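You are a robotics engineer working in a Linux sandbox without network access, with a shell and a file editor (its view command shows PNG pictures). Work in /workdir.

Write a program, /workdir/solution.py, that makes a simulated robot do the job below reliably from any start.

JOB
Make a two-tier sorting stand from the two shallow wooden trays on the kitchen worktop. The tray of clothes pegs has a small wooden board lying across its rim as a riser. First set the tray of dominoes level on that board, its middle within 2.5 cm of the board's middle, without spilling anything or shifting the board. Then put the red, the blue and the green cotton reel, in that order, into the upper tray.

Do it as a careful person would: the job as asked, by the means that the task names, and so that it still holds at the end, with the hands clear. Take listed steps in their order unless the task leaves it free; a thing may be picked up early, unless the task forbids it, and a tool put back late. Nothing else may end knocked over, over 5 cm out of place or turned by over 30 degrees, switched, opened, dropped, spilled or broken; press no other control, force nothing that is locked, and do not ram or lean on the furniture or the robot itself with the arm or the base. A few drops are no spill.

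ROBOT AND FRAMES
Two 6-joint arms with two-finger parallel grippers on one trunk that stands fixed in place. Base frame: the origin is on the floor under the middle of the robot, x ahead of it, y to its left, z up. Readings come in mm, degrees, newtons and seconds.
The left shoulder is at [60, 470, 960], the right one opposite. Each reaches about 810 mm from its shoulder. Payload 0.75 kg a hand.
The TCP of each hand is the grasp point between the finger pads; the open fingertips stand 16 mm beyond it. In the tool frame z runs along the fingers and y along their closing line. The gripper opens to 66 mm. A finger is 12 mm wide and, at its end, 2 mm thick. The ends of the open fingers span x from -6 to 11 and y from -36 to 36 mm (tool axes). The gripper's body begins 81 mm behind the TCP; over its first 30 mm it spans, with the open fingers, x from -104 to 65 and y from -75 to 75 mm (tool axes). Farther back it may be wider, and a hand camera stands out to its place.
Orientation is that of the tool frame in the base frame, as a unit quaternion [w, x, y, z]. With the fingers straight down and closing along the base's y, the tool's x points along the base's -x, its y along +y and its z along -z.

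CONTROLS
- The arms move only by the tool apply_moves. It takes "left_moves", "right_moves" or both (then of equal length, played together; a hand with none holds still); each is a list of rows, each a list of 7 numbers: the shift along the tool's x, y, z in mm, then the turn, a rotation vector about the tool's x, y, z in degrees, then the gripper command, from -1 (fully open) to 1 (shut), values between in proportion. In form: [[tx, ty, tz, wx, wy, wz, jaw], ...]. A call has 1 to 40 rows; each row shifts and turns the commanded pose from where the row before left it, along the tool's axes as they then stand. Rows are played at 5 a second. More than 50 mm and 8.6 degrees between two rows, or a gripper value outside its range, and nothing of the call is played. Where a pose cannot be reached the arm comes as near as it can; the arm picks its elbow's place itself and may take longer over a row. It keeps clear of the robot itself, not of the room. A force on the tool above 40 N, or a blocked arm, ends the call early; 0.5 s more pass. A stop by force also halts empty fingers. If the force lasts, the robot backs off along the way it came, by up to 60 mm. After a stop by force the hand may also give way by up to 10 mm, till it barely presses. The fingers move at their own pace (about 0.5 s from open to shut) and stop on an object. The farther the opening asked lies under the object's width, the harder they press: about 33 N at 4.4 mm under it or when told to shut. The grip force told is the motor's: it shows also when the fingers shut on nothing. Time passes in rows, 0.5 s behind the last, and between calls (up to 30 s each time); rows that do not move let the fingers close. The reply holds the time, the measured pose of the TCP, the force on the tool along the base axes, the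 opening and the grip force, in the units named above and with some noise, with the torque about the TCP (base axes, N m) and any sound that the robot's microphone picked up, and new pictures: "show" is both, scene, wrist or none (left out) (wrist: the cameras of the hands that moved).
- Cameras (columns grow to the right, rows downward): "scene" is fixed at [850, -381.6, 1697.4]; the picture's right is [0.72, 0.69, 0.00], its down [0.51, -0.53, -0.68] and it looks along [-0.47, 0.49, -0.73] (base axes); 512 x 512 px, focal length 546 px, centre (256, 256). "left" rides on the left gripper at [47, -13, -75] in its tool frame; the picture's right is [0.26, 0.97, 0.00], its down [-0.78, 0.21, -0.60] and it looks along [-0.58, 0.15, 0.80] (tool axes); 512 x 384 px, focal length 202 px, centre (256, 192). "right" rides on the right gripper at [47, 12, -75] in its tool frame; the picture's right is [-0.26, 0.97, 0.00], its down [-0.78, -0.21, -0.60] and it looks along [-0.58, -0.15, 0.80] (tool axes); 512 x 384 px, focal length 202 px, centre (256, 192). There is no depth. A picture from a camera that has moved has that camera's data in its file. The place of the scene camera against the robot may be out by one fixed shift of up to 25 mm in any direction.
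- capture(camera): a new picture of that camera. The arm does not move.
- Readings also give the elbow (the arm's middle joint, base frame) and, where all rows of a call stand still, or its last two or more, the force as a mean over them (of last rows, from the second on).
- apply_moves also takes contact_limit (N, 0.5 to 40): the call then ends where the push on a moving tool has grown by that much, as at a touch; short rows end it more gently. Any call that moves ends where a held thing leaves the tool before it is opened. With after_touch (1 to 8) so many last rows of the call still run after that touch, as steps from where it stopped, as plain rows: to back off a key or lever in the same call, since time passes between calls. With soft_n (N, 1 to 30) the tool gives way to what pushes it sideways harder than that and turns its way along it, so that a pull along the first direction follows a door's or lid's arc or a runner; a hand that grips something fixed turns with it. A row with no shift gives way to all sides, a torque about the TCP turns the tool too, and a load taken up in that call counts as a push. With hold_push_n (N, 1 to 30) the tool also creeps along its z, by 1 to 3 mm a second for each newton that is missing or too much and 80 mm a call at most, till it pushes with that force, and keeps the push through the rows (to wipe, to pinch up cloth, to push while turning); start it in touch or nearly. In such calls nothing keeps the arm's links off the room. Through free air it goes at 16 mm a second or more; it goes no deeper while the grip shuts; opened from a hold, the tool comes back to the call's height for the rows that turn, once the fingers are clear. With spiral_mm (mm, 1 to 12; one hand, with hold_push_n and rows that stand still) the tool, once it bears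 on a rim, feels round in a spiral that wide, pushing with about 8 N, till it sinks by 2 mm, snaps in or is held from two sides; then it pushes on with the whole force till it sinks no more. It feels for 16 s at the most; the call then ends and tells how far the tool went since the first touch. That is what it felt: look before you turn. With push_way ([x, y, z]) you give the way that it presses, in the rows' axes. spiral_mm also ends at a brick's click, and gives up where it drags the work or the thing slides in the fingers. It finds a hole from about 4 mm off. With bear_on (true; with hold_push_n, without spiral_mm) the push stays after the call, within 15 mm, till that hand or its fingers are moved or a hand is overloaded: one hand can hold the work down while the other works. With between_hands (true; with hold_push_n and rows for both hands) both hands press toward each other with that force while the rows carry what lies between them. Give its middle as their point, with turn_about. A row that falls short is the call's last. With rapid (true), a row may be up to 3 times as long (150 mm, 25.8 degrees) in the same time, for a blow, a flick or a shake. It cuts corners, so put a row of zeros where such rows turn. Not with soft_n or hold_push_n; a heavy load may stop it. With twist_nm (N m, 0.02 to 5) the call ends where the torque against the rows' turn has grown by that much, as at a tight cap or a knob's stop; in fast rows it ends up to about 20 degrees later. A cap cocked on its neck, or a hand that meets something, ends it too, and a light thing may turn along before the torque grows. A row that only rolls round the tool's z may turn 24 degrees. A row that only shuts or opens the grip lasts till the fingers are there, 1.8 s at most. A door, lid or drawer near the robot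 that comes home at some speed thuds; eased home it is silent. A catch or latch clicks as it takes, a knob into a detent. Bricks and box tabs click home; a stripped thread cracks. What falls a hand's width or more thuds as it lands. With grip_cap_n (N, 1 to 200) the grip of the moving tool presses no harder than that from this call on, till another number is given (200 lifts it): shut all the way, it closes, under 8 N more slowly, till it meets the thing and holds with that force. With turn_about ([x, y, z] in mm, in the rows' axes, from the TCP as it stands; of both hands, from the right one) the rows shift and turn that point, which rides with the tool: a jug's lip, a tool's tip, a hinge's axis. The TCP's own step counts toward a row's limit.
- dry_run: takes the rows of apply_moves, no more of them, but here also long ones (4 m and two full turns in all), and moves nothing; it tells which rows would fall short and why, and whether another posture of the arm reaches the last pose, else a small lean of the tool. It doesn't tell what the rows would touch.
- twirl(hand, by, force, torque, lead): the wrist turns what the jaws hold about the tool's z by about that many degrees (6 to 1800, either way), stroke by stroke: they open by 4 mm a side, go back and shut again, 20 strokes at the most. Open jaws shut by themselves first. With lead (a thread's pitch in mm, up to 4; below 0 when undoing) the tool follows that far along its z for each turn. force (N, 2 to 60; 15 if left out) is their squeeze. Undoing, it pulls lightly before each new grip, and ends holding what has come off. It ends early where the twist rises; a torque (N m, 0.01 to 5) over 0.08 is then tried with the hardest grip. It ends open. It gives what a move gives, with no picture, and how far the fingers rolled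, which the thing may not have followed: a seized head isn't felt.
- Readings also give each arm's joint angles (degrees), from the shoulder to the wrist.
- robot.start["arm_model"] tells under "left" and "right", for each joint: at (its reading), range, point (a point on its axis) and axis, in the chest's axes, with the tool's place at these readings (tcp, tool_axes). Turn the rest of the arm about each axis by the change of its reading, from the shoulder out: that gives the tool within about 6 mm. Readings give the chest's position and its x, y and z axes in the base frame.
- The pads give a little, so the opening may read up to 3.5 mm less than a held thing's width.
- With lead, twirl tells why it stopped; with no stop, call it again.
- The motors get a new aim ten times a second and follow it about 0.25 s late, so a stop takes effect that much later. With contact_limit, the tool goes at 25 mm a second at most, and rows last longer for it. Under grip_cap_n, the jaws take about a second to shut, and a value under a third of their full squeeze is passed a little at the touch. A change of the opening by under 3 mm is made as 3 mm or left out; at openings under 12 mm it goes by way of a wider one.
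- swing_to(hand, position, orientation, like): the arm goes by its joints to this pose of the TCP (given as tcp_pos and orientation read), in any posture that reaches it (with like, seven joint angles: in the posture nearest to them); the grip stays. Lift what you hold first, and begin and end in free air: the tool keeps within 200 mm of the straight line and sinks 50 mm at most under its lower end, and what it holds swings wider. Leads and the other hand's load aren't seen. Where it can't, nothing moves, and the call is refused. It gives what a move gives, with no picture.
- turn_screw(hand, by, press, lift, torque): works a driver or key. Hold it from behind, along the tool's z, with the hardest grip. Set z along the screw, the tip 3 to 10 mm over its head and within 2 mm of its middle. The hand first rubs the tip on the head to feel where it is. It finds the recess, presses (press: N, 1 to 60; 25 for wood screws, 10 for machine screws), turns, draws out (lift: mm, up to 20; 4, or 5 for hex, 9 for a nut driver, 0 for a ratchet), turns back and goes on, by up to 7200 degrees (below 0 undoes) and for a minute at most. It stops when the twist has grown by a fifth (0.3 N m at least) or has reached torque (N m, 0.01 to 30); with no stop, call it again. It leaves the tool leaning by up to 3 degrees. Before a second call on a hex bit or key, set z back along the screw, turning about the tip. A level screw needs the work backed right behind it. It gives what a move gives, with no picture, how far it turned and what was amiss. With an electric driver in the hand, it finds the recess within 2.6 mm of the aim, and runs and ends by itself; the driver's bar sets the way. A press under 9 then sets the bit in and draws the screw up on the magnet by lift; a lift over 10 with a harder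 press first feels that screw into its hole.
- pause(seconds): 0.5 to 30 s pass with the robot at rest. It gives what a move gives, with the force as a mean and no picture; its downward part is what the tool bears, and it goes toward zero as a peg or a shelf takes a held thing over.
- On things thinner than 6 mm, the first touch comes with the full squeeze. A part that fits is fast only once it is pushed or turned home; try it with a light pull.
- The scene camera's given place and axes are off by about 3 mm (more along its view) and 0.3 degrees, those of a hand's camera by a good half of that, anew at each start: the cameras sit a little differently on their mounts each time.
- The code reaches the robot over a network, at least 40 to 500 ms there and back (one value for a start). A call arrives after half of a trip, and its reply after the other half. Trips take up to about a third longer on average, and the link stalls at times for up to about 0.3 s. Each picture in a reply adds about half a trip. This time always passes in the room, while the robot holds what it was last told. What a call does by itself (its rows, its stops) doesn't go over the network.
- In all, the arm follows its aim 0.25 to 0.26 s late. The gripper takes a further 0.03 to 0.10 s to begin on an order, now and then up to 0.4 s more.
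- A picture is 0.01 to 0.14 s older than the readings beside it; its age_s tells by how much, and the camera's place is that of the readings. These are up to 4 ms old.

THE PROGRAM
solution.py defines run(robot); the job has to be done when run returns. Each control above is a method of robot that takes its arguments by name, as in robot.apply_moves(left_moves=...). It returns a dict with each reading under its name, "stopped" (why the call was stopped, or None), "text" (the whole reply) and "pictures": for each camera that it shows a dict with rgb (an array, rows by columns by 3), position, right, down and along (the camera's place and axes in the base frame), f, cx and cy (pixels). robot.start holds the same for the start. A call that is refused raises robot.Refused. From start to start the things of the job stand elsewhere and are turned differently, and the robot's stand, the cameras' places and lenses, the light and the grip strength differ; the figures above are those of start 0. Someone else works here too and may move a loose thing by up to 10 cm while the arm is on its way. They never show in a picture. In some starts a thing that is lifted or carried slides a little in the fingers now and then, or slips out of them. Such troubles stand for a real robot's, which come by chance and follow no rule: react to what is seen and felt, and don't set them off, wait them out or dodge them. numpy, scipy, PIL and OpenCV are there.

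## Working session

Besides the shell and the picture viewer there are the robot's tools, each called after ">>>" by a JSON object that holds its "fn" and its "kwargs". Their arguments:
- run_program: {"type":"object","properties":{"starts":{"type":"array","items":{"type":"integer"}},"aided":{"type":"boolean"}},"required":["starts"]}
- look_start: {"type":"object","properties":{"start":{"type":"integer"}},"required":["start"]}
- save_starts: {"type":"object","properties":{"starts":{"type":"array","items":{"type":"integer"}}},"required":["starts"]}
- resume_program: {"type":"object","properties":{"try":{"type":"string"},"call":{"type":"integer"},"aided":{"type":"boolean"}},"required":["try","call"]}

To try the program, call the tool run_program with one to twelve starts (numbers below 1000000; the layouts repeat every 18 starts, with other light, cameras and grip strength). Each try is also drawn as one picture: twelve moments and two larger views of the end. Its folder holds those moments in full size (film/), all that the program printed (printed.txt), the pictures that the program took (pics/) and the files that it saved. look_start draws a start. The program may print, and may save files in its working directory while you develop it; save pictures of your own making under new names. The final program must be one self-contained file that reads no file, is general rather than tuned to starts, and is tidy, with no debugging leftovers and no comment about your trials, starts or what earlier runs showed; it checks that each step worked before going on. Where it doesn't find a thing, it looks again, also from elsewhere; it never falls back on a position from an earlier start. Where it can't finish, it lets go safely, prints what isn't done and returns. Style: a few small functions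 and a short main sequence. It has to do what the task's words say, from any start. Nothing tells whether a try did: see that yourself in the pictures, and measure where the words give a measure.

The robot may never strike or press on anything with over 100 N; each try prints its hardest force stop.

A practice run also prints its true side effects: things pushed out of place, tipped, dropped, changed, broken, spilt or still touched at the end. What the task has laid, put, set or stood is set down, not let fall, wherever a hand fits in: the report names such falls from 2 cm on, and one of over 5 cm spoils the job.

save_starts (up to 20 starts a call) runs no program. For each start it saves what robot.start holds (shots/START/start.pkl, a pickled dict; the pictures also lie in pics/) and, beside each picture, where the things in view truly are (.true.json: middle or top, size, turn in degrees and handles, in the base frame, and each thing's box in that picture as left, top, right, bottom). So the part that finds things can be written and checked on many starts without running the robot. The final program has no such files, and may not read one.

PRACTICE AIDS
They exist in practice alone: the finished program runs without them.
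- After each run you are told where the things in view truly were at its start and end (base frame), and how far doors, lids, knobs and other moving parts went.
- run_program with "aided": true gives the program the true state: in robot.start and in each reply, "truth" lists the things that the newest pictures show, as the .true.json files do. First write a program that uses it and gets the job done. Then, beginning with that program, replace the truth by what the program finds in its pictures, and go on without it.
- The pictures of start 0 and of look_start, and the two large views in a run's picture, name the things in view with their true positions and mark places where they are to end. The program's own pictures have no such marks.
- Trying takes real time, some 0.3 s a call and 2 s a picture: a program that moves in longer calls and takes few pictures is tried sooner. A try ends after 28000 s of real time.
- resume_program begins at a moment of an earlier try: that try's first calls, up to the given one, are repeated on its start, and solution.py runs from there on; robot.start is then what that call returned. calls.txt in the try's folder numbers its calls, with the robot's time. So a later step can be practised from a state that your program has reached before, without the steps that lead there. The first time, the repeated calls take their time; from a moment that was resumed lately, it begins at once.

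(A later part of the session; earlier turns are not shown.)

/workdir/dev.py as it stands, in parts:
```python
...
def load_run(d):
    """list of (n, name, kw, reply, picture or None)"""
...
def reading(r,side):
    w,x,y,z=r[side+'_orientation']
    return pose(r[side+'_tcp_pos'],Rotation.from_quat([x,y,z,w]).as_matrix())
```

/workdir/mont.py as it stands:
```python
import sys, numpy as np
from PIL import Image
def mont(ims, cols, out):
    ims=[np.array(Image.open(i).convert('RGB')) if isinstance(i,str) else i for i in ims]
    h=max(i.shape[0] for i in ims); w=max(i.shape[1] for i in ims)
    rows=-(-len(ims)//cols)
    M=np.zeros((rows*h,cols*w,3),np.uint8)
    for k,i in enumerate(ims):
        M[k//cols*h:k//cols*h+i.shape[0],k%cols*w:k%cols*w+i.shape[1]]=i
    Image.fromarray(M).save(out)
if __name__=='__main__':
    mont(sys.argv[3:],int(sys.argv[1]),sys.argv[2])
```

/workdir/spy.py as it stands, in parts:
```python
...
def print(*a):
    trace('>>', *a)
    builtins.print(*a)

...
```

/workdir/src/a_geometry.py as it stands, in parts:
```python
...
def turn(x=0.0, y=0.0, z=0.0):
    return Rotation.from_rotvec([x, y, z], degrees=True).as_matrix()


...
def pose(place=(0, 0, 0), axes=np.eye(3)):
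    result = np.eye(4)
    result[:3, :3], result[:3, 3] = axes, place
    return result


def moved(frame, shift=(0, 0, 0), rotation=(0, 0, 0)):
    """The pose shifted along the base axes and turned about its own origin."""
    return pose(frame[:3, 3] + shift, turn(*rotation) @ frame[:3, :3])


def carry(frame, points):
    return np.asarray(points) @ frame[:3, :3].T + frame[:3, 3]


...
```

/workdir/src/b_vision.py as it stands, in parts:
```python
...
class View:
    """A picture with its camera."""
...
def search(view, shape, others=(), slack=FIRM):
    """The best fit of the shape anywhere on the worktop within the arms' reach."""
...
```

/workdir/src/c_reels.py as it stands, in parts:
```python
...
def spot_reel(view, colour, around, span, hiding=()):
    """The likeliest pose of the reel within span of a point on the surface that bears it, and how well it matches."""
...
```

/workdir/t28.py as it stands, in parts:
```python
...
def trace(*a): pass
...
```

>>> {"fn": "run_program", "kwargs": {"starts": [200,201,202,203,204,205,206,207,208,209], "aided": true}}

```text
start 200: the program ran to its end; ended at 314 s after 231 calls; force stops 1, the hardest at 40 N; side effects: none; picture: runs/032_start200/film.png
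truly, at the start (base frame, mm): domino box middle [351.0, 332.0, 935.0], turned -90.0 degrees; bare bread board middle [370.0, -30.0, 973.0], turned -90.0 degrees; cotton reel middle [354.0, -253.0, 924.0], turned 77.0 degrees; cotton reel middle [436.0, -293.0, 924.0], turned 167.0 degrees; cotton reel middle [365.0, -175.0, 924.0], turned -49.0 degrees; clothes peg middle [264.0, -73.0, 916.0], turned -86.0 degrees; clothes peg middle [290.0, -75.0, 916.0], turned -86.0 degrees; clothes peg middle [292.0, 12.0, 916.0], turned -85.0 degrees; clothes peg middle [264.0, 12.0, 916.0], turned -95.0 degrees; clothes peg middle [319.0, -75.0, 916.0], turned -94.0 degrees; clothes peg middle [319.0, 13.0, 916.0], turned -96.0 degrees; peg box middle [370.0, -30.0, 935.0], turned -90.0 degrees; clothes peg middle [434.0, 13.0, 916.0], turned -92.0 degrees; clothes peg middle [430.0, -72.0, 916.0], turned -94.0 degrees; clothes peg middle [462.0, 12.0, 916.0], turned -85.0 degrees; clothes peg middle [462.0, -71.0, 916.0], turned -88.0 degrees
truly, at the end (base frame, mm): domino box middle [368.0, -31.0, 1011.0], turned -91.0 degrees; bare bread board middle [370.0, -30.0, 973.0], turned -90.0 degrees; cotton reel middle [403.0, 23.0, 1008.0], turned 155.0 degrees; cotton reel middle [342.0, 30.0, 1008.0], turned 66.0 degrees; cotton reel middle [385.0, -31.0, 1013.0], turned -55.0 degrees; batter jug middle [578.0, 672.0, 965.0], turned 20.0 degrees; mug middle [571.0, -424.0, 948.0], turned -170.0 degrees; water jug middle [587.0, 404.0, 985.0], turned -10.0 degrees; enamel bowl middle [635.0, -660.0, 945.0], turned 180.0 degrees
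truly, parts that move: kitchen scale tare button slides from 0 (shut) to 2 (open) mm: -0 at the start, -0 to -0 on the way, -0 at the end; frother lid turns from 0 (shut) to 100 (open) degrees: -0 at the start, -0 to -0 on the way, -0 at the end; frother button slides from 0 (shut) to 4 (open) mm: -0 at the start, -0 to -0 on the way, -0 at the end
Done.

start 201: the program ran to its end; ended at 227 s after 168 calls; force stops 0; side effects: none; picture: runs/032_start201/film.png
truly, at the start (base frame, mm): domino box middle [356.0, 290.0, 935.0], turned -90.0 degrees; bare bread board middle [370.0, -30.0, 973.0], turned -90.0 degrees; cotton reel middle [421.0, -305.0, 924.0], turned 73.0 degrees; cotton reel middle [408.0, -217.0, 924.0], turned 57.0 degrees; cotton reel middle [340.0, -236.0, 924.0], turned 65.0 degrees; clothes peg middle [264.0, 12.0, 916.0], turned -95.0 degrees; clothes peg middle [292.0, 12.0, 916.0], turned -85.0 degrees; clothes peg middle [319.0, 13.0, 916.0], turned -96.0 degrees; clothes peg middle [290.0, -75.0, 916.0], turned -86.0 degrees; clothes peg middle [319.0, -75.0, 916.0], turned -94.0 degrees; 0-4 domino middle [265.0, 235.0, 914.0], turned -90.0 degrees; clothes peg middle [264.0, -73.0, 916.0], turned -86.0 degrees; 1-4 domino middle [299.0, 234.0, 914.0], turned -90.0 degrees; 2-5 domino middle [335.0, 233.0, 914.0], turned -90.0 degrees; 4-4 domino middle [371.0, 234.0, 914.0], turned -90.0 degrees; peg box middle [370.0, -30.0, 935.0], turned -90.0 degrees
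truly, at the end (base frame, mm): domino box middle [370.0, -31.0, 1011.0], turned -92.0 degrees; bare bread board middle [370.0, -30.0, 973.0], turned -90.0 degrees; cotton reel middle [390.0, 25.0, 1013.0], turned 106.0 degrees; cotton reel middle [386.0, -37.0, 1013.0], turned 25.0 degrees; cotton reel middle [324.0, 17.0, 1013.0], turned 69.0 degrees; batter jug middle [578.0, 672.0, 965.0], turned 20.0 degrees; mug middle [571.0, -423.0, 948.0], turned -170.0 degrees; water jug middle [586.0, 404.0, 985.0], turned -10.0 degrees; enamel bowl middle [635.0, -660.0, 945.0], turned 180.0 degrees
truly, parts that move: kitchen scale tare button slides from 0 (shut) to 2 (open) mm: -0 at the start, -0 to -0 on the way, -0 at the end
Done.

start 202: the program ran to its end; ended at 252 s after 159 calls; force stops 0; side effects: none; picture: runs/032_start202/film.png
truly, at the start (base frame, mm): domino box middle [359.0, 340.0, 935.0], turned -90.0 degrees; bare bread board middle [370.0, -30.0, 973.0], turned -90.0 degrees; cotton reel middle [501.0, -182.0, 924.0], turned -32.0 degrees; cotton reel middle [328.0, -357.0, 924.0], turned 62.0 degrees; cotton reel middle [336.0, -197.0, 924.0], turned -93.0 degrees; clothes peg middle [264.0, -73.0, 916.0], turned -86.0 degrees; clothes peg middle [290.0, -75.0, 916.0], turned -86.0 degrees; clothes peg middle [264.0, 12.0, 916.0], turned -95.0 degrees; clothes peg middle [292.0, 12.0, 916.0], turned -85.0 degrees; clothes peg middle [319.0, 13.0, 916.0], turned -96.0 degrees; clothes peg middle [319.0, -75.0, 916.0], turned -94.0 degrees; peg box middle [370.0, -30.0, 935.0], turned -90.0 degrees; clothes peg middle [434.0, 13.0, 916.0], turned -92.0 degrees; clothes peg middle [430.0, -71.0, 916.0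], turned -94.0 degrees; 0-4 domino middle [268.0, 285.0, 914.0], turned -90.0 degrees; 1-4 domino middle [302.0, 284.0, 914.0], turned -90.0 degrees
truly, at the end (base frame, mm): domino box middle [369.0, -29.0, 1011.0], turned -91.0 degrees; bare bread board middle [370.0, -30.0, 973.0], turned -90.0 degrees; cotton reel middle [413.0, 33.0, 1008.0], turned -118.0 degrees; cotton reel middle [377.0, 13.0, 1008.0], turned -125.0 degrees; cotton reel middle [381.0, -55.0, 1013.0], turned -94.0 degrees; batter jug middle [578.0, 672.0, 965.0], turned 20.0 degrees; mug middle [571.0, -423.0, 948.0], turned -170.0 degrees; water jug middle [586.0, 404.0, 985.0], turned -10.0 degrees; enamel bowl middle [635.0, -660.0, 945.0], turned 180.0 degrees
truly, parts that move: kitchen scale tare button slides from 0 (shut) to 2 (open) mm: -0 at the start, -0 to -0 on the way, -0 at the end
Done.

start 203: the program ran to its end; ended at 229 s after 143 calls; force stops 0; side effects: none; picture: runs/032_start203/film.png
truly, at the start (base frame, mm): domino box middle [336.0, 312.0, 935.0], turned -90.0 degrees; bare bread board middle [370.0, -80.0, 973.0], turned -90.0 degrees; cotton reel middle [388.0, -351.0, 924.0], turned -166.0 degrees; cotton reel middle [462.0, -220.0, 924.0], turned -25.0 degrees; cotton reel middle [400.0, -268.0, 924.0], turned -72.0 degrees; clothes peg middle [264.0, -123.0, 916.0], turned -86.0 degrees; clothes peg middle [290.0, -125.0, 916.0], turned -86.0 degrees; clothes peg middle [319.0, -125.0, 916.0], turned -94.0 degrees; clothes peg middle [264.0, -38.0, 916.0], turned -95.0 degrees; clothes peg middle [292.0, -38.0, 916.0], turned -85.0 degrees; peg box middle [370.0, -80.0, 935.0], turned -90.0 degrees; clothes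 peg middle [319.0, -37.0, 916.0], turned -96.0 degrees; clothes peg middle [403.0, -120.0, 916.0], turned -93.0 degrees; 1-4 domino middle [279.0, 256.0, 914.0], turned -90.0 degrees; clothes peg middle [403.0, -35.0, 916.0], turned -92.0 degrees; 2-5 domino middle [315.0, 255.0, 914.0], turned -90.0 degrees
truly, at the end (base frame, mm): domino box middle [369.0, -80.0, 1011.0], turned -91.0 degrees; bare bread board middle [370.0, -80.0, 973.0], turned -90.0 degrees; cotton reel middle [441.0, -231.0, 919.0], turned -1.0 degrees; cotton reel middle [469.0, -220.0, 924.0], turned -21.0 degrees; cotton reel middle [400.0, -268.0, 924.0], turned -72.0 degrees; Paprika drawer middle [61.0, 855.0, 1340.0], slid to 0.0 (shut 0.0, open 101.0); batter jug middle [578.0, 622.0, 965.0], turned 20.0 degrees; mug middle [571.0, -473.0, 948.0], turned -170.0 degrees; teaspoon middle [560.0, -350.0, 909.0], turned -170.0 degrees; water jug middle [586.0, 354.0, 985.0], turned -10.0 degrees
truly, parts that move: Paprika drawer slides from 0 (shut) to 101 (open) mm: 0 at the start, 0 to 0 on the way, 0 at the end; kitchen scale tare button slides from 0 (shut) to 2 (open) mm: -0 at the start, -0 to -0 on the way, -0 at the end
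Not done: the red reel is not in the upper tray; the blue reel is not in the upper tray; the green reel is not in the upper tray

start 204: the program ran to its end; ended at 281 s after 168 calls; force stops 0; side effects: none; picture: runs/032_start204/film.png
truly, at the start (base frame, mm): domino box middle [358.0, 264.0, 935.0], turned -90.0 degrees; bare bread board middle [370.0, 20.0, 973.0], turned -90.0 degrees; cotton reel middle [453.0, -271.0, 924.0], turned -175.0 degrees; cotton reel middle [491.0, -119.0, 924.0], turned -29.0 degrees; cotton reel middle [260.0, -185.0, 924.0], turned -29.0 degrees; clothes peg middle [264.0, 62.0, 916.0], turned -95.0 degrees; clothes peg middle [292.0, 62.0, 916.0], turned -85.0 degrees; clothes peg middle [319.0, 63.0, 916.0], turned -96.0 degrees; peg box middle [370.0, 20.0, 935.0], turned -90.0 degrees; 0-4 domino middle [267.0, 209.0, 914.0], turned -90.0 degrees; 1-4 domino middle [301.0, 208.0, 914.0], turned -90.0 degrees; clothes peg middle [264.0, -23.0, 916.0], turned -86.0 degrees; clothes peg middle [290.0, -25.0, 916.0], turned -86.0 degrees; 2-5 domino middle [337.0, 207.0, 914.0], turned -90.0 degrees; clothes peg middle [319.0, -25.0, 916.0], turned -94.0 degrees; 4-4 domino middle [373.0, 208.0, 914.0], turned -90.0 degrees
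truly, at the end (base frame, mm): domino box middle [369.0, 21.0, 1011.0], turned -90.0 degrees; bare bread board middle [370.0, 19.0, 973.0], turned -90.0 degrees; cotton reel middle [391.0, 44.0, 1008.0], turned 60.0 degrees; cotton reel middle [346.0, 15.0, 1013.0], turned -34.0 degrees; cotton reel middle [417.0, -13.0, 1013.0], turned -30.0 degrees; water jug middle [587.0, 454.0, 985.0], turned -10.0 degrees; batter jug middle [578.0, 722.0, 965.0], turned 20.0 degrees; enamel bowl middle [635.0, -610.0, 945.0], turned 180.0 degrees; mug middle [571.0, -374.0, 948.0], turned -170.0 degrees
truly, parts that move: kitchen scale tare button slides from 0 (shut) to 2 (open) mm: -0 at the start, -0 to -0 on the way, -0 at the end
Done.

start 205: the program ran to its end; ended at 251 s after 154 calls; force stops 0; side effects: none; picture: runs/032_start205/film.png
truly, at the start (base frame, mm): domino box middle [349.0, 184.0, 935.0], turned -90.0 degrees; bare bread board middle [370.0, -30.0, 973.0], turned -90.0 degrees; cotton reel middle [409.0, -175.0, 924.0], turned 168.0 degrees; cotton reel middle [332.0, -273.0, 924.0], turned 76.0 degrees; cotton reel middle [463.0, -193.0, 924.0], turned 107.0 degrees; 1-4 domino middle [292.0, 128.0, 914.0], turned -90.0 degrees; 0-4 domino middle [258.0, 129.0, 914.0], turned -90.0 degrees; 2-5 domino middle [328.0, 127.0, 914.0], turned -90.0 degrees; clothes peg middle [264.0, 12.0, 916.0], turned -95.0 degrees; clothes peg middle [292.0, 12.0, 916.0], turned -85.0 degrees; clothes peg middle [319.0, 13.0, 916.0], turned -96.0 degrees; 1-2 domino middle [294.0, 184.0, 914.0], turned -90.0 degrees; 4-4 domino middle [364.0, 128.0, 914.0], turned -90.0 degrees; 0-2 domino middle [258.0, 185.0, 914.0],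 turned -90.0 degrees; 2-3 domino middle [329.0, 183.0, 914.0], turned -90.0 degrees; clothes peg middle [290.0, -75.0, 916.0], turned -86.0 degrees
truly, at the end (base frame, mm): domino box middle [371.0, -26.0, 1011.0], turned -90.0 degrees; bare bread board middle [370.0, -30.0, 973.0], turned -90.0 degrees; cotton reel middle [389.0, 15.0, 1013.0], turned -176.0 degrees; cotton reel middle [421.0, -45.0, 1013.0], turned 90.0 degrees; cotton reel middle [351.0, -24.0, 1013.0], turned 131.0 degrees; batter jug middle [578.0, 672.0, 965.0], turned 20.0 degrees; mug middle [571.0, -424.0, 948.0], turned -170.0 degrees; water jug middle [587.0, 404.0, 985.0], turned -10.0 degrees; enamel bowl middle [635.0, -660.0, 945.0], turned 180.0 degrees
truly, parts that move: kitchen scale tare button slides from 0 (shut) to 2 (open) mm: -0 at the start, -0 to -0 on the way, -0 at the end
Done.

start 206: the program ran to its end; ended at 253 s after 153 calls; force stops 0; side effects: none; picture: runs/032_start206/film.png
truly, at the start (base frame, mm): domino box middle [345.0, 393.0, 935.0], turned -90.0 degrees; bare bread board middle [370.0, 20.0, 973.0], turned -90.0 degrees; cotton reel middle [444.0, -171.0, 924.0], turned -65.0 degrees; cotton reel middle [398.0, -299.0, 924.0], turned -129.0 degrees; cotton reel middle [499.0, -158.0, 924.0], turned -140.0 degrees; clothes peg middle [290.0, -25.0, 916.0], turned -86.0 degrees; clothes peg middle [264.0, -23.0, 916.0], turned -86.0 degrees; clothes peg middle [319.0, -25.0, 916.0], turned -94.0 degrees; clothes peg middle [264.0, 62.0, 916.0], turned -95.0 degrees; clothes peg middle [292.0, 62.0, 916.0], turned -85.0 degrees; clothes peg middle [319.0, 63.0, 916.0], turned -96.0 degrees; peg box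 middle [370.0, 20.0, 935.0], turned -90.0 degrees; clothes peg middle [403.0, -20.0, 916.0], turned -93.0 degrees; clothes peg middle [403.0, 65.0, 916.0], turned -92.0 degrees; clothes peg middle [430.0, -22.0, 916.0], turned -94.0 degrees; clothes peg middle [434.0, 63.0, 916.0], turned -92.0 degrees
truly, at the end (base frame, mm): domino box middle [374.0, 22.0, 1011.0], turned -91.0 degrees; cotton reel middle [403.0, 59.0, 1008.0], turned 55.0 degrees; cotton reel middle [352.0, 25.0, 1013.0], turned -99.0 degrees; cotton reel middle [402.0, -19.0, 1008.0], turned -83.0 degrees; water jug middle [587.0, 454.0, 985.0], turned -10.0 degrees; batter jug middle [578.0, 722.0, 965.0], turned 20.0 degrees; enamel bowl middle [635.0, -610.0, 945.0], turned 180.0 degrees; mug middle [571.0, -374.0, 948.0], turned -170.0 degrees
truly, parts that move: kitchen scale tare button slides from 0 (shut) to 2 (open) mm: -0 at the start, -0 to -0 on the way, -0 at the end; Cumin drawer slides from 0 (shut) to 101 (open) mm: 0 at the start, 0 to 0 on the way, 0 at the end; Pepper drawer slides from 0 (shut) to 101 (open) mm: 0 at the start, 0 to 0 on the way, 0 at the end
Done.

start 207: the program ran to its end; ended at 284 s after 178 calls; force stops 0; side effects: none; picture: runs/032_start207/film.png
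truly, at the start (base frame, mm): domino box middle [399.0, 206.0, 935.0], turned -90.0 degrees; bare bread board middle [370.0, -30.0, 973.0], turned -90.0 degrees; cotton reel middle [416.0, -179.0, 924.0], turned 162.0 degrees; cotton reel middle [454.0, -273.0, 924.0], turned -127.0 degrees; cotton reel middle [365.0, -200.0, 924.0], turned -20.0 degrees; 0-4 domino middle [308.0, 151.0, 914.0], turned -90.0 degrees; clothes peg middle [264.0, 12.0, 916.0], turned -95.0 degrees; clothes peg middle [292.0, 12.0, 916.0], turned -85.0 degrees; clothes peg middle [319.0, 13.0, 916.0], turned -96.0 degrees; 1-4 domino middle [342.0, 150.0, 914.0], turned -90.0 degrees; 2-5 domino middle [378.0, 149.0, 914.0], turned -90.0 degrees; 0-2 domino middle [308.0, 207.0, 914.0], turned -90.0 degrees; clothes peg middle [290.0, -75.0, 916.0], turned -86.0 degrees; clothes peg middle [319.0, -75.0, 916.0], turned -94.0 degrees; clothes peg middle [264.0, -73.0, 916.0], turned -86.0 degrees; peg box middle [370.0, -30.0, 935.0], turned -90.0 degrees
truly, at the end (base frame, mm): domino box middle [368.0, -32.0, 1011.0], turned -92.0 degrees; bare bread board middle [370.0, -30.0, 973.0], turned -90.0 degrees; cotton reel middle [384.0, 17.0, 1013.0], turned 177.0 degrees; cotton reel middle [403.0, -27.0, 1008.0], turned -114.0 degrees; cotton reel middle [321.0, 14.0, 1013.0], turned 0.0 degrees; batter jug middle [578.0, 672.0, 965.0], turned 20.0 degrees; water jug middle [587.0, 404.0, 985.0], turned -10.0 degrees; enamel bowl middle [635.0, -660.0, 945.0], turned 180.0 degrees
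truly, parts that move: kitchen scale tare button slides from 0 (shut) to 2 (open) mm: -0 at the start, -0 to -0 on the way, -0 at the end; Cloves drawer slides from 0 (shut) to 101 (open) mm: 0 at the start, 0 to 0 on the way, 0 at the end
Done.

start 208: the program ran to its end; ended at 244 s after 159 calls; force stops 0; side effects: none; picture: runs/032_start208/film.png
truly, at the start (base frame, mm): domino box middle [334.0, 373.0, 935.0], turned -90.0 degrees; bare bread board middle [370.0, -30.0, 973.0], turned -90.0 degrees; cotton reel middle [443.0, -241.0, 924.0], turned 125.0 degrees; cotton reel middle [400.0, -366.0, 924.0], turned -106.0 degrees; cotton reel middle [288.0, -311.0, 924.0], turned 132.0 degrees; clothes peg middle [264.0, 12.0, 916.0], turned -95.0 degrees; clothes peg middle [292.0, 12.0, 916.0], turned -85.0 degrees; clothes peg middle [319.0, 13.0, 916.0], turned -96.0 degrees; peg box middle [370.0, -30.0, 935.0], turned -90.0 degrees; clothes peg middle [264.0, -73.0, 916.0], turned -86.0 degrees; clothes peg middle [290.0, -75.0, 916.0], turned -86.0 degrees; clothes peg middle [319.0, -75.0, 916.0], turned -94.0 degrees; 1-4 domino middle [277.0, 317.0, 914.0], turned -90.0 degrees; 2-5 domino middle [313.0, 316.0, 914.0], turned -90.0 degrees; 0-4 domino middle [243.0, 318.0, 914.0], turned -90.0 degrees; 4-4 domino middle [349.0, 317.0, 914.0], turned -90.0 degrees
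truly, at the end (base frame, mm): domino box middle [372.0, -29.0, 1011.0], turned -91.0 degrees; bare bread board middle [370.0, -30.0, 973.0], turned -90.0 degrees; cotton reel middle [405.0, 4.0, 1008.0], turned 141.0 degrees; cotton reel middle [346.0, 25.0, 1013.0], turned -60.0 degrees; cotton reel middle [389.0, -41.0, 1013.0], turned 141.0 degrees; Cumin drawer middle [297.0, 905.0, 1340.0], slid to 0.0 (shut 0.0, open 101.0); batter jug middle [578.0, 672.0, 965.0], turned 20.0 degrees; Cloves drawer middle [415.0, 905.0, 1340.0], slid to 0.0 (shut 0.0, open 101.0); mug middle [571.0, -423.0, 948.0], turned -170.0 degrees; water jug middle [586.0, 404.0, 985.0], turned -10.0 degrees; enamel bowl middle [635.0, -660.0, 945.0], turned 180.0 degrees
truly, parts that move: Cumin drawer slides from 0 (shut) to 101 (open) mm: 0 at the start, 0 to 0 on the way, 0 at the end; Cloves drawer slides from 0 (shut) to 101 (open) mm: 0 at the start, 0 to 0 on the way, 0 at the end; kitchen scale tare button slides from 0 (shut) to 2 (open) mm: -0 at the start, -0 to -0 on the way, -0 at the end; top baking drawer slides from 0 (shut) to 420 (open) mm: 0 at the start, 0 to 0 on the way, 0 at the end
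Done.

start 209: the program ran to its end; ended at 272 s after 185 calls; force stops 0; side effects: none; picture: runs/032_start209/film.png
truly, at the start (base frame, mm): domino box middle [511.0, 268.0, 935.0], turned -90.0 degrees; bare bread board middle [420.0, 20.0, 973.0], turned -90.0 degrees; cotton reel middle [417.0, -125.0, 924.0], turned 70.0 degrees; cotton reel middle [452.0, -311.0, 924.0], turned -40.0 degrees; cotton reel middle [430.0, -249.0, 924.0], turned 112.0 degrees; clothes peg middle [314.0, -23.0, 916.0], turned -86.0 degrees; clothes peg middle [340.0, -25.0, 916.0], turned -86.0 degrees; clothes peg middle [369.0, -25.0, 916.0], turned -94.0 degrees; clothes peg middle [314.0, 62.0, 916.0], turned -95.0 degrees; clothes peg middle [342.0, 62.0, 916.0], turned -85.0 degrees; peg box middle [420.0, 20.0, 935.0], turned -90.0 degrees; clothes peg middle [369.0, 63.0, 916.0], turned -96.0 degrees; clothes peg middle [480.0, -22.0, 916.0], turned -94.0 degrees; clothes peg middle [512.0, -21.0, 916.0], turned -88.0 degrees; clothes peg middle [484.0, 63.0, 916.0], turned -92.0 degrees; clothes peg middle [512.0, 62.0, 916.0], turned -85.0 degrees
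truly, at the end (base frame, mm): domino box middle [419.0, 20.0, 1011.0], turned -91.0 degrees; bare bread board middle [420.0, 20.0, 973.0], turned -90.0 degrees; cotton reel middle [400.0, 8.0, 1013.0], turned 95.0 degrees; cotton reel middle [437.0, 37.0, 1013.0], turned -52.0 degrees; cotton reel middle [366.0, 67.0, 1013.0], turned 152.0 degrees; water jug middle [637.0, 454.0, 985.0], turned -10.0 degrees
truly, parts that move: kitchen scale tare button slides from 0 (shut) to 2 (open) mm: -0 at the start, -0 to -0 on the way, -0 at the end; Pepper drawer slides from 0 (shut) to 101 (open) mm: 0 at the start, 0 to 0 on the way, 0 at the end; Cumin drawer slides from 0 (shut) to 101 (open) mm: 0 at the start, 0 to 0 on the way, 0 at the end
Done.
```

```bash
cd /workdir; python3 rep.py 032 | cut -c1-260; sed -n '/DROP/,$p' runs/032_start203/trace.txt | grep -v -e '^   fit' -e capture -e 'follow base' | cut -c1-170 | head -50
```

```text
200 L2 off [-2 -1] board [0 0] nudged [0 0] maxtilt 3 release 77,-89,-2,94,-89,-76,-2,0 depth 28/27/27/27 corr>0.96 slide 1,2,0 plans 10 Done. ['#132 (right hand): the force on the tool passed it']
201 L3 off [ 0 -1] board [0 0] nudged [0 0] maxtilt 1 release 0,72,-89,3,61,-89,0 depth 29/24/24/23/24/23/24 corr>0.98 slide 0,-1,0 plans 5 Done. 
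202 L4 off [-1  1] board [0 0] nudged [0 0] maxtilt 2 release 47,-94,-4,64,-89,-4,3 depth 26/26/27/26 corr>0.98 slide -1,0,-4 plans 6 Done. 
203 L5 off [-1  0] board [0 0] nudged [0 0] maxtilt 3 release 77,-89,-93,-94,-94,-93 depth 30/30/30/30 corr>0.98 slide  plans 8 Not done: the red reel is not in the upper tray; the blue reel is not in the upper tray; the green reel is not in the upper tray 
204 L6 off [-1  2] board [ 0 -1] nudged [0 0] maxtilt 2 release 94,-94,-4,5,70,-89,0 depth 30/30/23/24/23 corr>0.96 slide 0,-1,2 plans 5 Done. 
205 L7 off [1 4] board [0 0] nudged [0 0] maxtilt 1 release 57,-89,1,0,71,-89,1 depth 29/29/29/29/29/29 corr>0.97 slide -1,-0,-2 plans 5 Done. 
206 L8 off [4 2] board [0 0] nudged [0 0] maxtilt 7 release 37,-94,-4,0,21,-94,-2 depth 32/32/32/32/32 corr>0.96 slide -1,0,-5 plans 5 Done. 
207 L9 off [-2 -2] board [0 0] nudged [1 0] maxtilt 3 release 0,69,-89,-4,90,-89,1 depth 30/30/30/30/30/30 corr>0.98 slide 0,-0,-0 plans 7 Done. 
208 L10 off [2 1] board [0 0] nudged [0 0] maxtilt 5 release 76,-94,-1,1,60,-89,0 depth 31/31/31/32/32/32 corr>0.98 slide 1,-2,0 plans 5 Done. 
209 L11 off [-1  0] board [0 0] nudged [0 0] maxtilt 3 release 47,-89,0,0,66,-89,0 depth 28/28/28/29/29/28/28 corr>0.99 slide 1,1,1 plans 6 Done. 
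DROP red -44 -187
 #67 117s r [ 328 -261 1094] z [ 22  10 -52] F [4 2 8] op 48.3 0  [ 436 -231  919]t90 [ 465 -219  924] [ 400 -268  924]
      TEXT heard: thud
 #68 119s r [ 328 -261 1094] z [ 22  10 -52] F [1 1 5] op 0.0 19  [ 436 -231  919]t90 [ 465 -219  924] [ 400 -268  924]
put [36.9 53.4 42. ]
 #70 122s r [ 328 -261 1094] z [ 21  10 -52] F [-2  1  0] op 47.6 0  [ 436 -231  919]t90 [ 465 -219  924] [ 400 -268  924]
 #71 124s r [ 306 -271 1168] z [ 21   9 -53] F [  2  -1 -11] op 47.6 0  [ 436 -231  919]t90 [ 465 -219  924] [ 400 -268  924]
in tray? red [ 57. -57.  27.] 0.01
 #73 126s r [ 264 -567 1162] z [ -2   1 -57] F [ 1  1 -9] op 47.6 0  [ 436 -231  919]t90 [ 465 -219  924] [ 400 -268  924]
on worktop? red [ 441.9 -209.2  925.7] 0.31
in tray? red [-103.9 -105.    32. ] 0.00
 #75 129s r [ 256 -391 1122] z [ 17   9 -54] F [ 8  1 11] op 65.6 0  [ 436 -231  919]t90 [ 465 -219  924] [ 400 -268  924]
 #76 130s r [ 261 -393 1074] z [ 16   9 -54] F [8 5 9] op 65.6 0  [ 436 -231  919]t90 [ 465 -219  924] [ 400 -268  924]
on worktop? red [ 442.1 -211.7  925.7] 0.67
in tray? red [-20.2   0.6  32. ] 0.08
plan red 12 (40, array([-0.7,  0.7,  0. ]), array([0.3, 1. , 0. ]))
 #78 133s r [ 258 -395 1112] z [ 17   9 -54] F [ -7  -2 -12] op 57.5 0  [ 436 -231  919]t90 [ 465 -219  924] [ 400 -268  924]
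 #79 135s r [ 403 -264 1114] z [ 27  23 -45] F [-11  -7  -7] op 57.5 0  [ 436 -231  919]t90 [ 465 -219  924] [ 400 -268  924]
 #80 136s r [ 403 -263  991] z [ 28  24 -44] F [2 1 9] op 57.5 0  [ 436 -231  919]t90 [ 465 -219  924] [ 400 -268  924]
 #81 138s r [ 403 -265  982] z [ 28  24 -44] F [ 2 -1  6] op 57.5 0  [ 436 -231  919]t90 [ 465 -219  924] [ 400 -268  924]
close red [-10.3  -3.   -0. ] 0.39 lying
room 12 -> 8
on worktop? red [ 434.7 -213.9  925.7] 0.39
on worktop? blue [ 484.6 -189.4  930.7] 0.14
on worktop? green [ 406.8 -246.8  930.7] 0.97
 #83 140s r [ 410 -252  955] z [ 28  23 -45] F [ 3 -1  8] op 57.5 0  [ 436 -231  919]t90 [ 465 -219  924] [ 400 -268  924]
close red [-0.9  4.1 -0. ] 0.44 lying
room 12 -> 8
on worktop? red [ 442.8 -207.5  925.7] 0.50
on worktop? blue [ 496.8 -192.1  930.7] 0.15
on worktop? green [ 408.1 -247.5  930.7] 0.99
 #85 143s r [ 432 -232  922] z [ 27  23 -45] F [-13  -9   5] op 57.5 0  [ 436 -231  919]t90 [ 465 -219  924] [ 400 -268  924]
 #86 144s r [ 436 -228  921] z [ 27  23 -45] F [-13  -8   3] op 57.5 0  [ 436 -231  919]t90 [ 465 -219  924] [ 400 -268  924]
 #87 145s r [ 438 -227  923] z [ 27  24 -45] F [-11  -5  -2] op 57.5 0  [ 436 -231  919]t90 [ 465 -219  924] [ 400 -268  924]
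 #88 147s r [ 438 -227  924] z [ 27  24 -44] F [-12  -5   0] op 44.9 25  [ 437 -232  920]t90 [ 466 -219  924] [ 400 -268  924]
 #89 149s r [ 438 -226  924] z [ 27  24 -44] F [-2  2  0] op 57.8 0  [ 437 -231  919]t90 [ 466 -219  924] [ 400 -268  924]
 #90 151s r [ 410 -254  991] z [ 27  23 -45] F [ 2  2 -9] op 57.8 0  [ 437 -231  919]t90 [ 466 -219  924] [ 400 -268  924]
plan red 12 (40, array([-0.7,  0.7,  0. ]), array([0.3, 1. , 0. ]))
 #91 152s r [ 413 -253 1114] z [ 27  23 -45] F [ 0  0 -9] op 57.8 0  [ 437 -231  919]t90 [ 466 -219  924] [ 400 -268  924]
 #92 154s r [ 404 -264 1122] z [ 28  23 -44] F [12  7  9] op 57.8 0  [ 437 -231  919]t90 [ 466 -219  924] [ 400 -268  924]
 #93 155s r [ 398 -269  996] z [ 29  24 -44] F [2 0 7] op 57.8 0  [ 437 -231  919]t90 [ 466 -219  924] [ 400 -268  924]
 #94 156s r [ 399 -265  978] z [ 27  24 -45] F [-8 -3  1] op 57.8 0  [ 437 -231  919]t90 [ 466 -219  924] [ 400 -268  924]
close red [-1.3  2.3 -0. ] 0.38 lying
room 12 -> 9
on worktop? red [ 436.9 -211.6  925.7] 0.38
on worktop? blue [ 485.  -190.6  930.7] 0.17
on worktop? green [ 407.1 -246.2  930.7] 0.99
 #96 159s r [ 418 -247  951] z [ 27  23 -45] F [-10  -8   0] op 57.8 0  [ 437 -231  919]t90 [ 466 -219  924] [ 400 -268  924]
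 #97 160s r [ 419 -245  952] z [ 27  23 -45] F [-10  -2  -4] op 57.8 0  [ 437 -231  919]t90 [ 466 -219  924] [ 400 -268  924]
close red [-1.7  3.5 -0. ] 0.43 lying
```

```bash
cd /workdir; sed -n '/align right/,$p' runs/032_start200/trace.txt | grep -e plan -e close -e room -e DROP -e STOP -e '^put' -e 'in tray' | cut -c1-200
```

```text
plan red 14 (25, array([-0.6,  0.8,  0. ]), array([0., 0., 1.]))
close red [ 6.1 -0.2 -0. ] 1.00 
room 14 -> 14
close red [ 6.7 -0.7  0. ] 1.00 
room 14 -> 14
DROP red -13 -154
put [37. 35. 42.]
in tray? red [ 71.9 -18.8  32. ] 0.00
in tray? red [-107.6 -108.    27. ] 0.00
plan red 14 (30, array([-0.8,  0.6,  0. ]), array([0.5, 0.9, 0. ]))
close red [ 4. -1.  0.] 0.89 lying
room 14 -> 14
close red [ 6.  -0.7  0. ] 0.82 lying
room 14 -> 14
put [37.6 52.9 37. ]
in tray? red [36.2 54.8 27. ] 0.48
plan blue 14 (25, array([-0.4,  0.9,  0. ]), array([0., 0., 1.]))
close blue [6.3 0.1 0.1] 0.92 
room 14 -> 14
close blue [66.6 45.2  0.1] 1.00 
room 14 -> 14
plan blue 14 (25, array([-0.5,  0.9,  0. ]), array([0., 0., 1.]))
close blue [-4.5  0.7  0. ] 0.91 
room 14 -> 14
close blue [-4.2  0.4  0. ] 1.00 
room 14 -> 14
DROP blue 106 -183
put [-34.5  54.9  42. ]
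in tray? blue None 0.00
in tray? blue None 0.00
in tray? blue [-8.7 25.1 27. ] 0.00
plan blue 14 (35, array([-0.8,  0.6,  0. ]), array([-0.9,  0.5,  0. ]))
close blue [-20.1   5.6   0. ] 0.38 lying
room 14 -> 14
close blue [-21.1   8.3   0. ] 0.37 lying
room 14 -> 14
 #132 192s r [ 648 -245  945] z [ 22  27 -46] F [-4 -1 -1] op 58.0 0 STOP stopped in row 3 (right hand): the force on the tool passed its limit  [ 403   23 1008]t90 [ 626 -256  937]t90 [ 367 -180  924
plan blue 14 (35, array([-0.8,  0.6,  0. ]), array([-0.9,  0.5,  0. ]))
close blue [-26.3  14.5   0. ] 0.46 lying
room 14 -> 14
plan blue 14 (35, array([-0.9,  0.5,  0. ]), array([-1. ,  0.3,  0. ]))
close blue [ 1.1 -0.9  0. ] 0.49 lying
room 14 -> 14
close blue [0.9 2.2 0. ] 0.37 lying
room 14 -> 14
plan blue 14 (35, array([-0.9,  0.5,  0. ]), array([-1. ,  0.3,  0. ]))
close blue [-126.9  124.7    5. ] 0.01 
in tray? blue None 0.00
in tray? blue [-12.1  38.5  27. ] 0.00
in tray? blue None 0.00
in tray? blue None 0.00
in tray? blue None 0.00
plan blue 14 (10, array([-1. ,  0.2,  0. ]), array([1., 0., 0.]))
close blue [11.   0.3  0. ] 0.77 lying
room 14 -> 14
close blue [11.   0.4  0. ] 0.75 lying
room 14 -> 14
put [-34.4  55.   37.1]
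in tray? blue [-26.9  60.1  27. ] 0.90
plan green 14 (25, array([-0.9,  0.4,  0. ]), array([0., 0., 1.]))
close green [11.2 -4.3  0.1] 0.97 
room 14 -> 14
close green [11.4 -4.7  0.1] 0.90 
room 14 -> 14
put [36. -1. 42.]
in tray? green [18.8  0.4 32. ] 0.87
```

```bash
cd /workdir; sed -n '/DROP blue/,/^put \[-34.4/p' runs/032_start200/trace.txt | grep -e '^ #.* r ' -e TEXT | cut -c1-175 | awk 'NR>8' | head -56; ls runs/032_start203/pics | grep png | sed 's/.png//' | tr '\n' ' '; echo;  ls runs/032_start200/pics | grep png | sed 's/.png//' | tr '\n' ' '
```

```text
 #121 177s r [ 268 -356 1114] z [ 15  14 -53] F [ -7  -2 -10] op 58.0 0  [ 403   23 1008]t90 [ 624 -259  937]t90 [ 367 -180  924]
 #122 180s r [ 625 -285 1112] z [ 20  26 -47] F [-29  -5 -15] op 58.0 0  [ 403   23 1008]t90 [ 624 -259  937]t90 [ 367 -180  924]
 #123 182s r [ 638 -283  977] z [ 20  26 -47] F [23  4  4] op 58.0 0  [ 403   23 1008]t90 [ 624 -259  937]t90 [ 367 -180  924]
 #124 183s r [ 636 -284  984] z [ 21  26 -47] F [26  5  3] op 58.0 0  [ 403   23 1008]t90 [ 624 -259  937]t90 [ 367 -180  924]
 #126 185s r [ 629 -260  971] z [ 22  27 -46] F [21  6  5] op 58.1 0  [ 403   23 1008]t90 [ 623 -253  942]t77 [ 367 -180  924]
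 #127 186s r [ 628 -262  969] z [ 21  26 -46] F [0 1 1] op 58.0 0  [ 403   23 1008]t90 [ 625 -257  937]t90 [ 367 -180  924]
 #128 187s r [ 628 -263  963] z [ 21  26 -46] F [2 1 6] op 58.0 0  [ 403   23 1008]t90 [ 625 -257  937]t90 [ 367 -180  924]
 #130 190s r [ 643 -250  945] z [ 22  26 -46] F [-20 -10  11] op 58.1 0  [ 403   23 1008]t90 [ 626 -256  937]t90 [ 367 -180  924]
 #131 191s r [ 647 -246  945] z [ 22  26 -46] F [-24 -14  18] op 58.0 0  [ 403   23 1008]t90 [ 626 -256  937]t90 [ 367 -180  924]
 #132 192s r [ 648 -245  945] z [ 22  27 -46] F [-4 -1 -1] op 58.0 0 STOP stopped in row 3 (right hand): the force on the tool passed its limit  [ 403   23 1008]t90 [ 626 -256
 #133 194s r [ 648 -245  946] z [ 22  27 -46] F [-4 -1 -1] op 58.0 0  [ 403   23 1008]t90 [ 626 -256  937]t90 [ 367 -180  924]
 #134 195s r [ 619 -273 1008] z [ 21  27 -46] F [23  6  1] op 58.0 0  [ 403   23 1008]t90 [ 625 -256  937]t90 [ 367 -180  924]
 #135 197s r [ 606 -277 1132] z [ 22  27 -45] F [-24  -4 -14] op 58.0 0  [ 403   23 1008]t90 [ 625 -256  937]t90 [ 367 -180  924]
 #136 198s r [ 620 -274 1119] z [ 22  27 -46] F [-28  -6 -15] op 58.0 0  [ 403   23 1008]t90 [ 625 -256  937]t90 [ 367 -180  924]
 #137 199s r [ 647 -279  996] z [ 21  26 -46] F [1 1 5] op 58.0 0  [ 403   23 1008]t90 [ 625 -256  937]t90 [ 367 -180  924]
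 #138 200s r [ 638 -284  970] z [ 19  26 -47] F [25  4  4] op 58.0 0  [ 403   23 1008]t90 [ 625 -256  937]t90 [ 367 -180  924]
 #139 201s r [ 634 -285  985] z [ 20  26 -47] F [26  4  3] op 58.0 0  [ 403   23 1008]t90 [ 625 -256  937]t90 [ 367 -180  924]
 #141 203s r [ 634 -285  985] z [ 20  26 -47] F [26  3  2] op 58.0 0  [ 403   23 1008]t90 [ 625 -256  937]t90 [ 367 -180  924]
 #142 205s r [ 604 -313 1058] z [ 20  26 -47] F [ 4  2 -6] op 58.0 0  [ 403   23 1008]t90 [ 625 -256  937]t90 [ 367 -180  924]
 #143 206s r [ 596 -315 1136] z [ 22  26 -46] F [-24  -4 -13] op 58.0 0  [ 403   23 1008]t90 [ 625 -256  937]t90 [ 367 -180  924]
 #144 207s r [ 605 -313 1118] z [ 20  26 -47] F [-27  -3 -14] op 58.0 0  [ 403   23 1008]t90 [ 625 -256  937]t90 [ 367 -180  924]
 #145 208s r [ 605 -279 1117] z [ 15  29 -47] F [-28  -6 -15] op 58.0 0  [ 403   23 1008]t90 [ 625 -256  937]t90 [ 367 -180  924]
 #146 210s r [ 627 -270  997] z [ 15  30 -46] F [5 1 6] op 58.0 0  [ 403   23 1008]t90 [ 625 -256  937]t90 [ 367 -180  924]
 #147 211s r [ 618 -272  964] z [ 13  30 -47] F [23  4 -1] op 58.0 0  [ 403   23 1008]t90 [ 625 -256  937]t90 [ 367 -180  924]
 #148 212s r [ 616 -275  991] z [ 15  30 -46] F [21  4  1] op 58.0 0  [ 403   23 1008]t90 [ 625 -256  937]t90 [ 367 -180  924]
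 #150 214s r [ 626 -259  979] z [ 16  30 -46] F [-23  -6  -4] op 58.0 0  [ 403   23 1008]t90 [ 625 -256  937]t90 [ 367 -180  924]
 #151 215s r [ 631 -256  961] z [ 15  30 -46] F [-24  -5  -4] op 58.0 0  [ 403   23 1008]t90 [ 625 -256  937]t90 [ 367 -180  924]
 #152 216s r [ 631 -255  959] z [ 15  30 -46] F [0 0 2] op 58.0 0  [ 403   23 1008]t90 [ 625 -256  937]t90 [ 367 -180  924]
 #154 218s r [ 640 -239  945] z [ 16  30 -46] F [-23 -10   6] op 58.1 0  [ 403   23 1008]t90 [ 626 -255  937]t90 [ 367 -180  924]
 #155 220s r [ 644 -236  945] z [ 16  30 -46] F [-26 -14  16] op 58.3 2  [ 403   23 1008]t90 [ 626 -255  937]t90 [ 367 -180  924]
 #156 221s r [ 645 -235  945] z [ 16  31 -46] F [  1 -10  30] op 58.5 2  [ 403   23 1008]t90 [ 626 -255  937]t90 [ 367 -180  924]
 #157 222s r [ 639 -218  944] z [ 16  32 -45] F [-24  -8  22] op 0.0 26  [ 403   23 1008]t90 [ 607 -243  937]t90 [ 367 -180  924]
 #158 224s r [ 649 -230  945] z [ 17  31 -45] F [-16  -7  18] op 56.5 0  [ 403   23 1008]t90 [ 602 -242  937]t90 [ 367 -180  924]
 #159 226s r [ 610 -257  952] z [ 11  29 -48] F [26  7  0] op 58.0 0  [ 403   23 1008]t90 [ 585 -317  921]t92 [ 367 -180  924]
 #160 228s r [ 622 -268 1016] z [ 17  31 -46] F [-2  1 -9] op 58.0 0  [ 403   23 1008]t90 [ 588 -320  919]t90 [ 367 -180  924]
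 #161 229s r [ 604 -272 1134] z [ 18  31 -45] F [-18  -3 -12] op 58.0 0  [ 403   23 1008]t90 [ 588 -320  919]t90 [ 367 -180  924]
 #162 230s r [ 612 -270 1124] z [ 17  31 -45] F [-29  -5 -16] op 58.0 0  [ 403   23 1008]t90 [ 588 -320  919]t90 [ 367 -180  924]
 #163 232s r [ 627 -271  997] z [ 15  30 -47] F [2 1 5] op 58.0 0  [ 403   23 1008]t90 [ 588 -320  919]t90 [ 367 -180  924]
 #164 233s r [ 619 -273  966] z [ 13  30 -47] F [25  4  1] op 58.0 0  [ 403   23 1008]t90 [ 588 -320  919]t90 [ 367 -180  924]
 #165 234s r [ 616 -275  986] z [ 14  30 -46] F [25  5  2] op 58.0 0  [ 403   23 1008]t90 [ 588 -320  919]t90 [ 367 -180  924]
 #167 235s r [ 615 -275  987] z [ 15  30 -46] F [25  5  3] op 58.0 0  [ 403   23 1008]t90 [ 588 -320  919]t90 [ 367 -180  924]
 #168 237s r [ 593 -309 1059] z [ 14  30 -46] F [-2  1 -9] op 58.0 0  [ 403   23 1008]t90 [ 588 -320  919]t90 [ 367 -180  924]
 #169 238s r [ 584 -311 1136] z [ 16  31 -46] F [-25  -2 -15] op 58.0 0  [ 403   23 1008]t90 [ 588 -320  919]t90 [ 367 -180  924]
 #170 239s r [ 594 -310 1117] z [ 14  30 -46] F [-27  -2 -14] op 58.0 0  [ 403   23 1008]t90 [ 588 -320  919]t90 [ 367 -180  924]
 #171 241s r [ 266 -567 1166] z [  0   0 -57] F [10 -4  8] op 58.0 0  [ 403   23 1008]t90 [ 588 -320  919]t90 [ 367 -180  924]
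 #173 244s r [ 264 -352 1116] z [ 15  13 -54] F [8 3 9] op 65.9 0  [ 403   23 1008]t90 [ 588 -320  919]t90 [ 367 -180  924]
 #174 245s r [ 270 -354 1078] z [ 15  13 -54] F [8 5 7] op 65.9 0  [ 403   23 1008]t90 [ 588 -320  919]t90 [ 367 -180  924]
 #176 246s r [ 267 -355 1114] z [ 16  13 -53] F [ -7  -4 -10] op 65.9 0  [ 403   23 1008]t90 [ 588 -320  919]t90 [ 367 -180  924]
 #177 248s r [ 194 -457 1120] z [ 19   9 -53] F [6 0 8] op 65.9 0  [ 403   23 1008]t90 [ 588 -320  919]t90 [ 367 -180  924]
 #178 249s r [ 187 -456 1078] z [ 18  10 -54] F [5 0 8] op 65.9 0  [ 403   23 1008]t90 [ 588 -320  919]t90 [ 367 -180  924]
 #180 250s r [ 184 -456 1113] z [ 18   9 -53] F [ -6   0 -12] op 65.9 0  [ 403   23 1008]t90 [ 588 -320  919]t90 [ 367 -180  924]
 #181 252s r [ 358 -386 1114] z [ 17   9 -54] F [-9 -3 -8] op 65.9 0  [ 403   23 1008]t90 [ 588 -320  919]t90 [ 367 -180  924]
 #182 253s r [ 364 -385 1081] z [ 18   9 -54] F [4 3 8] op 65.9 0  [ 403   23 1008]t90 [ 588 -320  919]t90 [ 367 -180  924]
 #184 255s r [ 362 -385 1113] z [ 19   9 -53] F [-9 -2 -9] op 65.9 0  [ 403   23 1008]t90 [ 588 -320  919]t90 [ 367 -180  924]
 #185 257s r [ 313 -178 1183] z [ 11  17 -54] F [ -8 -10 -12] op 65.9 0  [ 403   23 1008]t90 [ 588 -320  919]t90 [ 367 -180  924]
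 #187 260s r [ 535 -339 1115] z [  1  11 -56] F [-23  -4 -14] op 58.0 0  [ 403   23 1008]t90 [ 588 -320  919]t90 [ 367 -180  924]
000_left 000_right 000_scene 004_scene 007_scene 008_left 013_scene 015_scene 022_scene 023_left 025_left 028_left 029_scene 031_left 032_scene 035_left 036_scene 051_scene 052_scene 054_right 058_right 060_right 066_scene 069_right 073_right 083_scene 086_right 089_scene 092_right 098_right 100_right 113_right 116_right 128_right 131_right 141_right 144_right 153_right 156_right 163_right 
000_left 000_right 000_scene 003_scene 006_scene 007_left 010_scene 013_scene 020_scene 021_left 023_left 025_left 026_scene 028_left 029_scene 032_left 033_scene 050_scene 051_scene 053_right 059_right 061_right 071_scene 075_right 077_scene 081_right 083_right 088_scene 094_right 103_right 109_right 112_right 119_right 121_right 131_scene 134_right 136_scene 139_right 145_right 149_right 161_right 171_right 176_right 190_right 197_scene 200_right 204_right 208_right 212_right 215_right 217_right 220_scene 225_right 234_right 238_right 240_right 246_scene 250_right 257_right 260_scene 
```

```bash
cd /workdir; cat > t52.py <<'E'
import builtins,re
builtins.trace=lambda *a:None
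from dev import *
from multiprocessing import Pool
def one(d):
    out=[]
    tr=open(d+'/trace.txt').read(); log={n:(r,p) for n,name,kw,r,p in load_run(d)}
    m=re.search(r'align right .*offset \[(.*)\] skew \[(.*)\]',tr); off,sk=(np.array(x.split(),float) for x in m.groups())
    bz=float(re.findall(r'follow base \[(.*?)\]',tr)[-1].split()[2])
    lastread=None
    closes={int(a):(c,l) for a,c,l in re.findall(r'#(\d+) capture right \nclose (\w+) (.*)',tr)}
    for n in sorted(log):
        r,p=log[n]
        if 'right_tcp_pos' in r: lastread=reading(r,'right')
        if n in closes:
            tool=moved(lastread,off)@pose(axes=turn(*sk)); v=View(p,tool@np.linalg.inv(lastread))
            T=[t for t in (r.get('truth') or []) if t['name']=='cotton reel']
            t=min(T,key=lambda t:np.linalg.norm(np.array(t['centre'])-lastread[:3,3])) if T else None
            ar=carry(tool,[0,0,55])
            sc=[spot_reel(v,closes[n][0],np.array([*ar[:2],bz+h]),60)[1] for h in (-9,0,9,18,27)]
            out.append('%s #%d %s z %s t%s  '%(d[-3:],n,closes[n][0][:3],t and t['centre'][2],t and round(t['tilt']))+' '.join('%.2f'%s for s in sc)+('  <<' if max(sc[2:])*0.8>sc[1] else ''))
    return out
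if __name__=='__main__':
    with Pool(8) as P:
        for o in P.map(one,sorted(glob.glob('runs/032_*'))):
            print('\n'.join(l for l in o if 't0 ' not in l or '<<' in l))
E
python3 t52.py
```

```text
200 #69 red z 919.0 t90  0.89 0.86 0.67 0.17 0.07
200 #71 red z 919.0 t90  0.87 0.87 0.34 0.06 0.03
200 #125 blu z 937.0 t90  0.38 0.43 0.63 0.86 0.83  <<
200 #129 blu z 937.0 t90  0.29 0.36 0.64 0.87 0.51  <<
200 #140 blu z 937.0 t90  0.38 0.43 0.80 0.90 0.79  <<
200 #149 blu z 937.0 t90  0.31 0.43 0.83 0.88 0.79  <<
200 #153 blu z 937.0 t90  0.29 0.30 0.48 0.87 0.35  <<
200 #166 blu z 919.0 t90  0.00 0.00 0.00 0.00 0.02  <<
200 #189 blu z 919.0 t90  0.74 0.70 0.42 0.17 0.14
200 #191 blu z 919.0 t90  0.74 0.72 0.28 0.14 0.06

202 #75 red z 919.0 t90  0.84 0.74 0.38 0.13 0.12
202 #78 red z 919.0 t90  0.79 0.61 0.20 0.20 0.25
202 #118 blu z 919.0 t90  0.90 0.76 0.87 0.24 0.15
202 #120 blu z 919.0 t90  0.89 0.90 0.56 0.12 0.11
203 #50 red z 924.0 t0  0.00 0.00 0.00 0.00 0.00  <<
203 #82 red z 924.0 t0  0.35 0.39 0.57 0.50 0.25  <<
203 #95 red z 924.0 t0  0.35 0.39 0.55 0.45 0.18  <<
203 #98 red z 919.0 t90  0.29 0.42 0.38 0.19 0.16
203 #108 red z 924.0 t0  0.31 0.43 0.61 0.44 0.18  <<
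203 #119 red z 924.0 t0  0.33 0.39 0.66 0.48 0.20  <<
203 #130 red z 924.0 t0  0.37 0.42 0.62 0.51 0.23  <<
203 #133 red z 919.0 t90  0.33 0.35 0.44 0.27 0.17  <<
203 #139 red z 924.0 t0  0.39 0.43 0.45 0.58 0.58  <<
204 #72 red z 919.0 t90  0.76 0.86 0.83 0.57 0.13
204 #76 red z 919.0 t90  0.58 0.82 0.88 0.18 0.14

206 #71 red z 919.0 t90  0.79 0.80 0.83 0.39 0.14
206 #75 red z 919.0 t90  0.67 0.82 0.75 0.17 0.13
206 #135 gre z 919.0 t90  0.81 0.83 0.74 0.54 0.16
206 #137 gre z 919.0 t90  0.89 0.83 0.74 0.27 0.06
207 #115 blu z 919.0 t90  0.74 0.82 0.72 0.19 0.15
207 #118 blu z 919.0 t90  0.71 0.63 0.38 0.16 0.07
208 #73 red z 919.0 t90  0.53 0.74 0.42 0.17 0.10
208 #75 red z 919.0 t90  0.40 0.48 0.21 0.10 0.07
```

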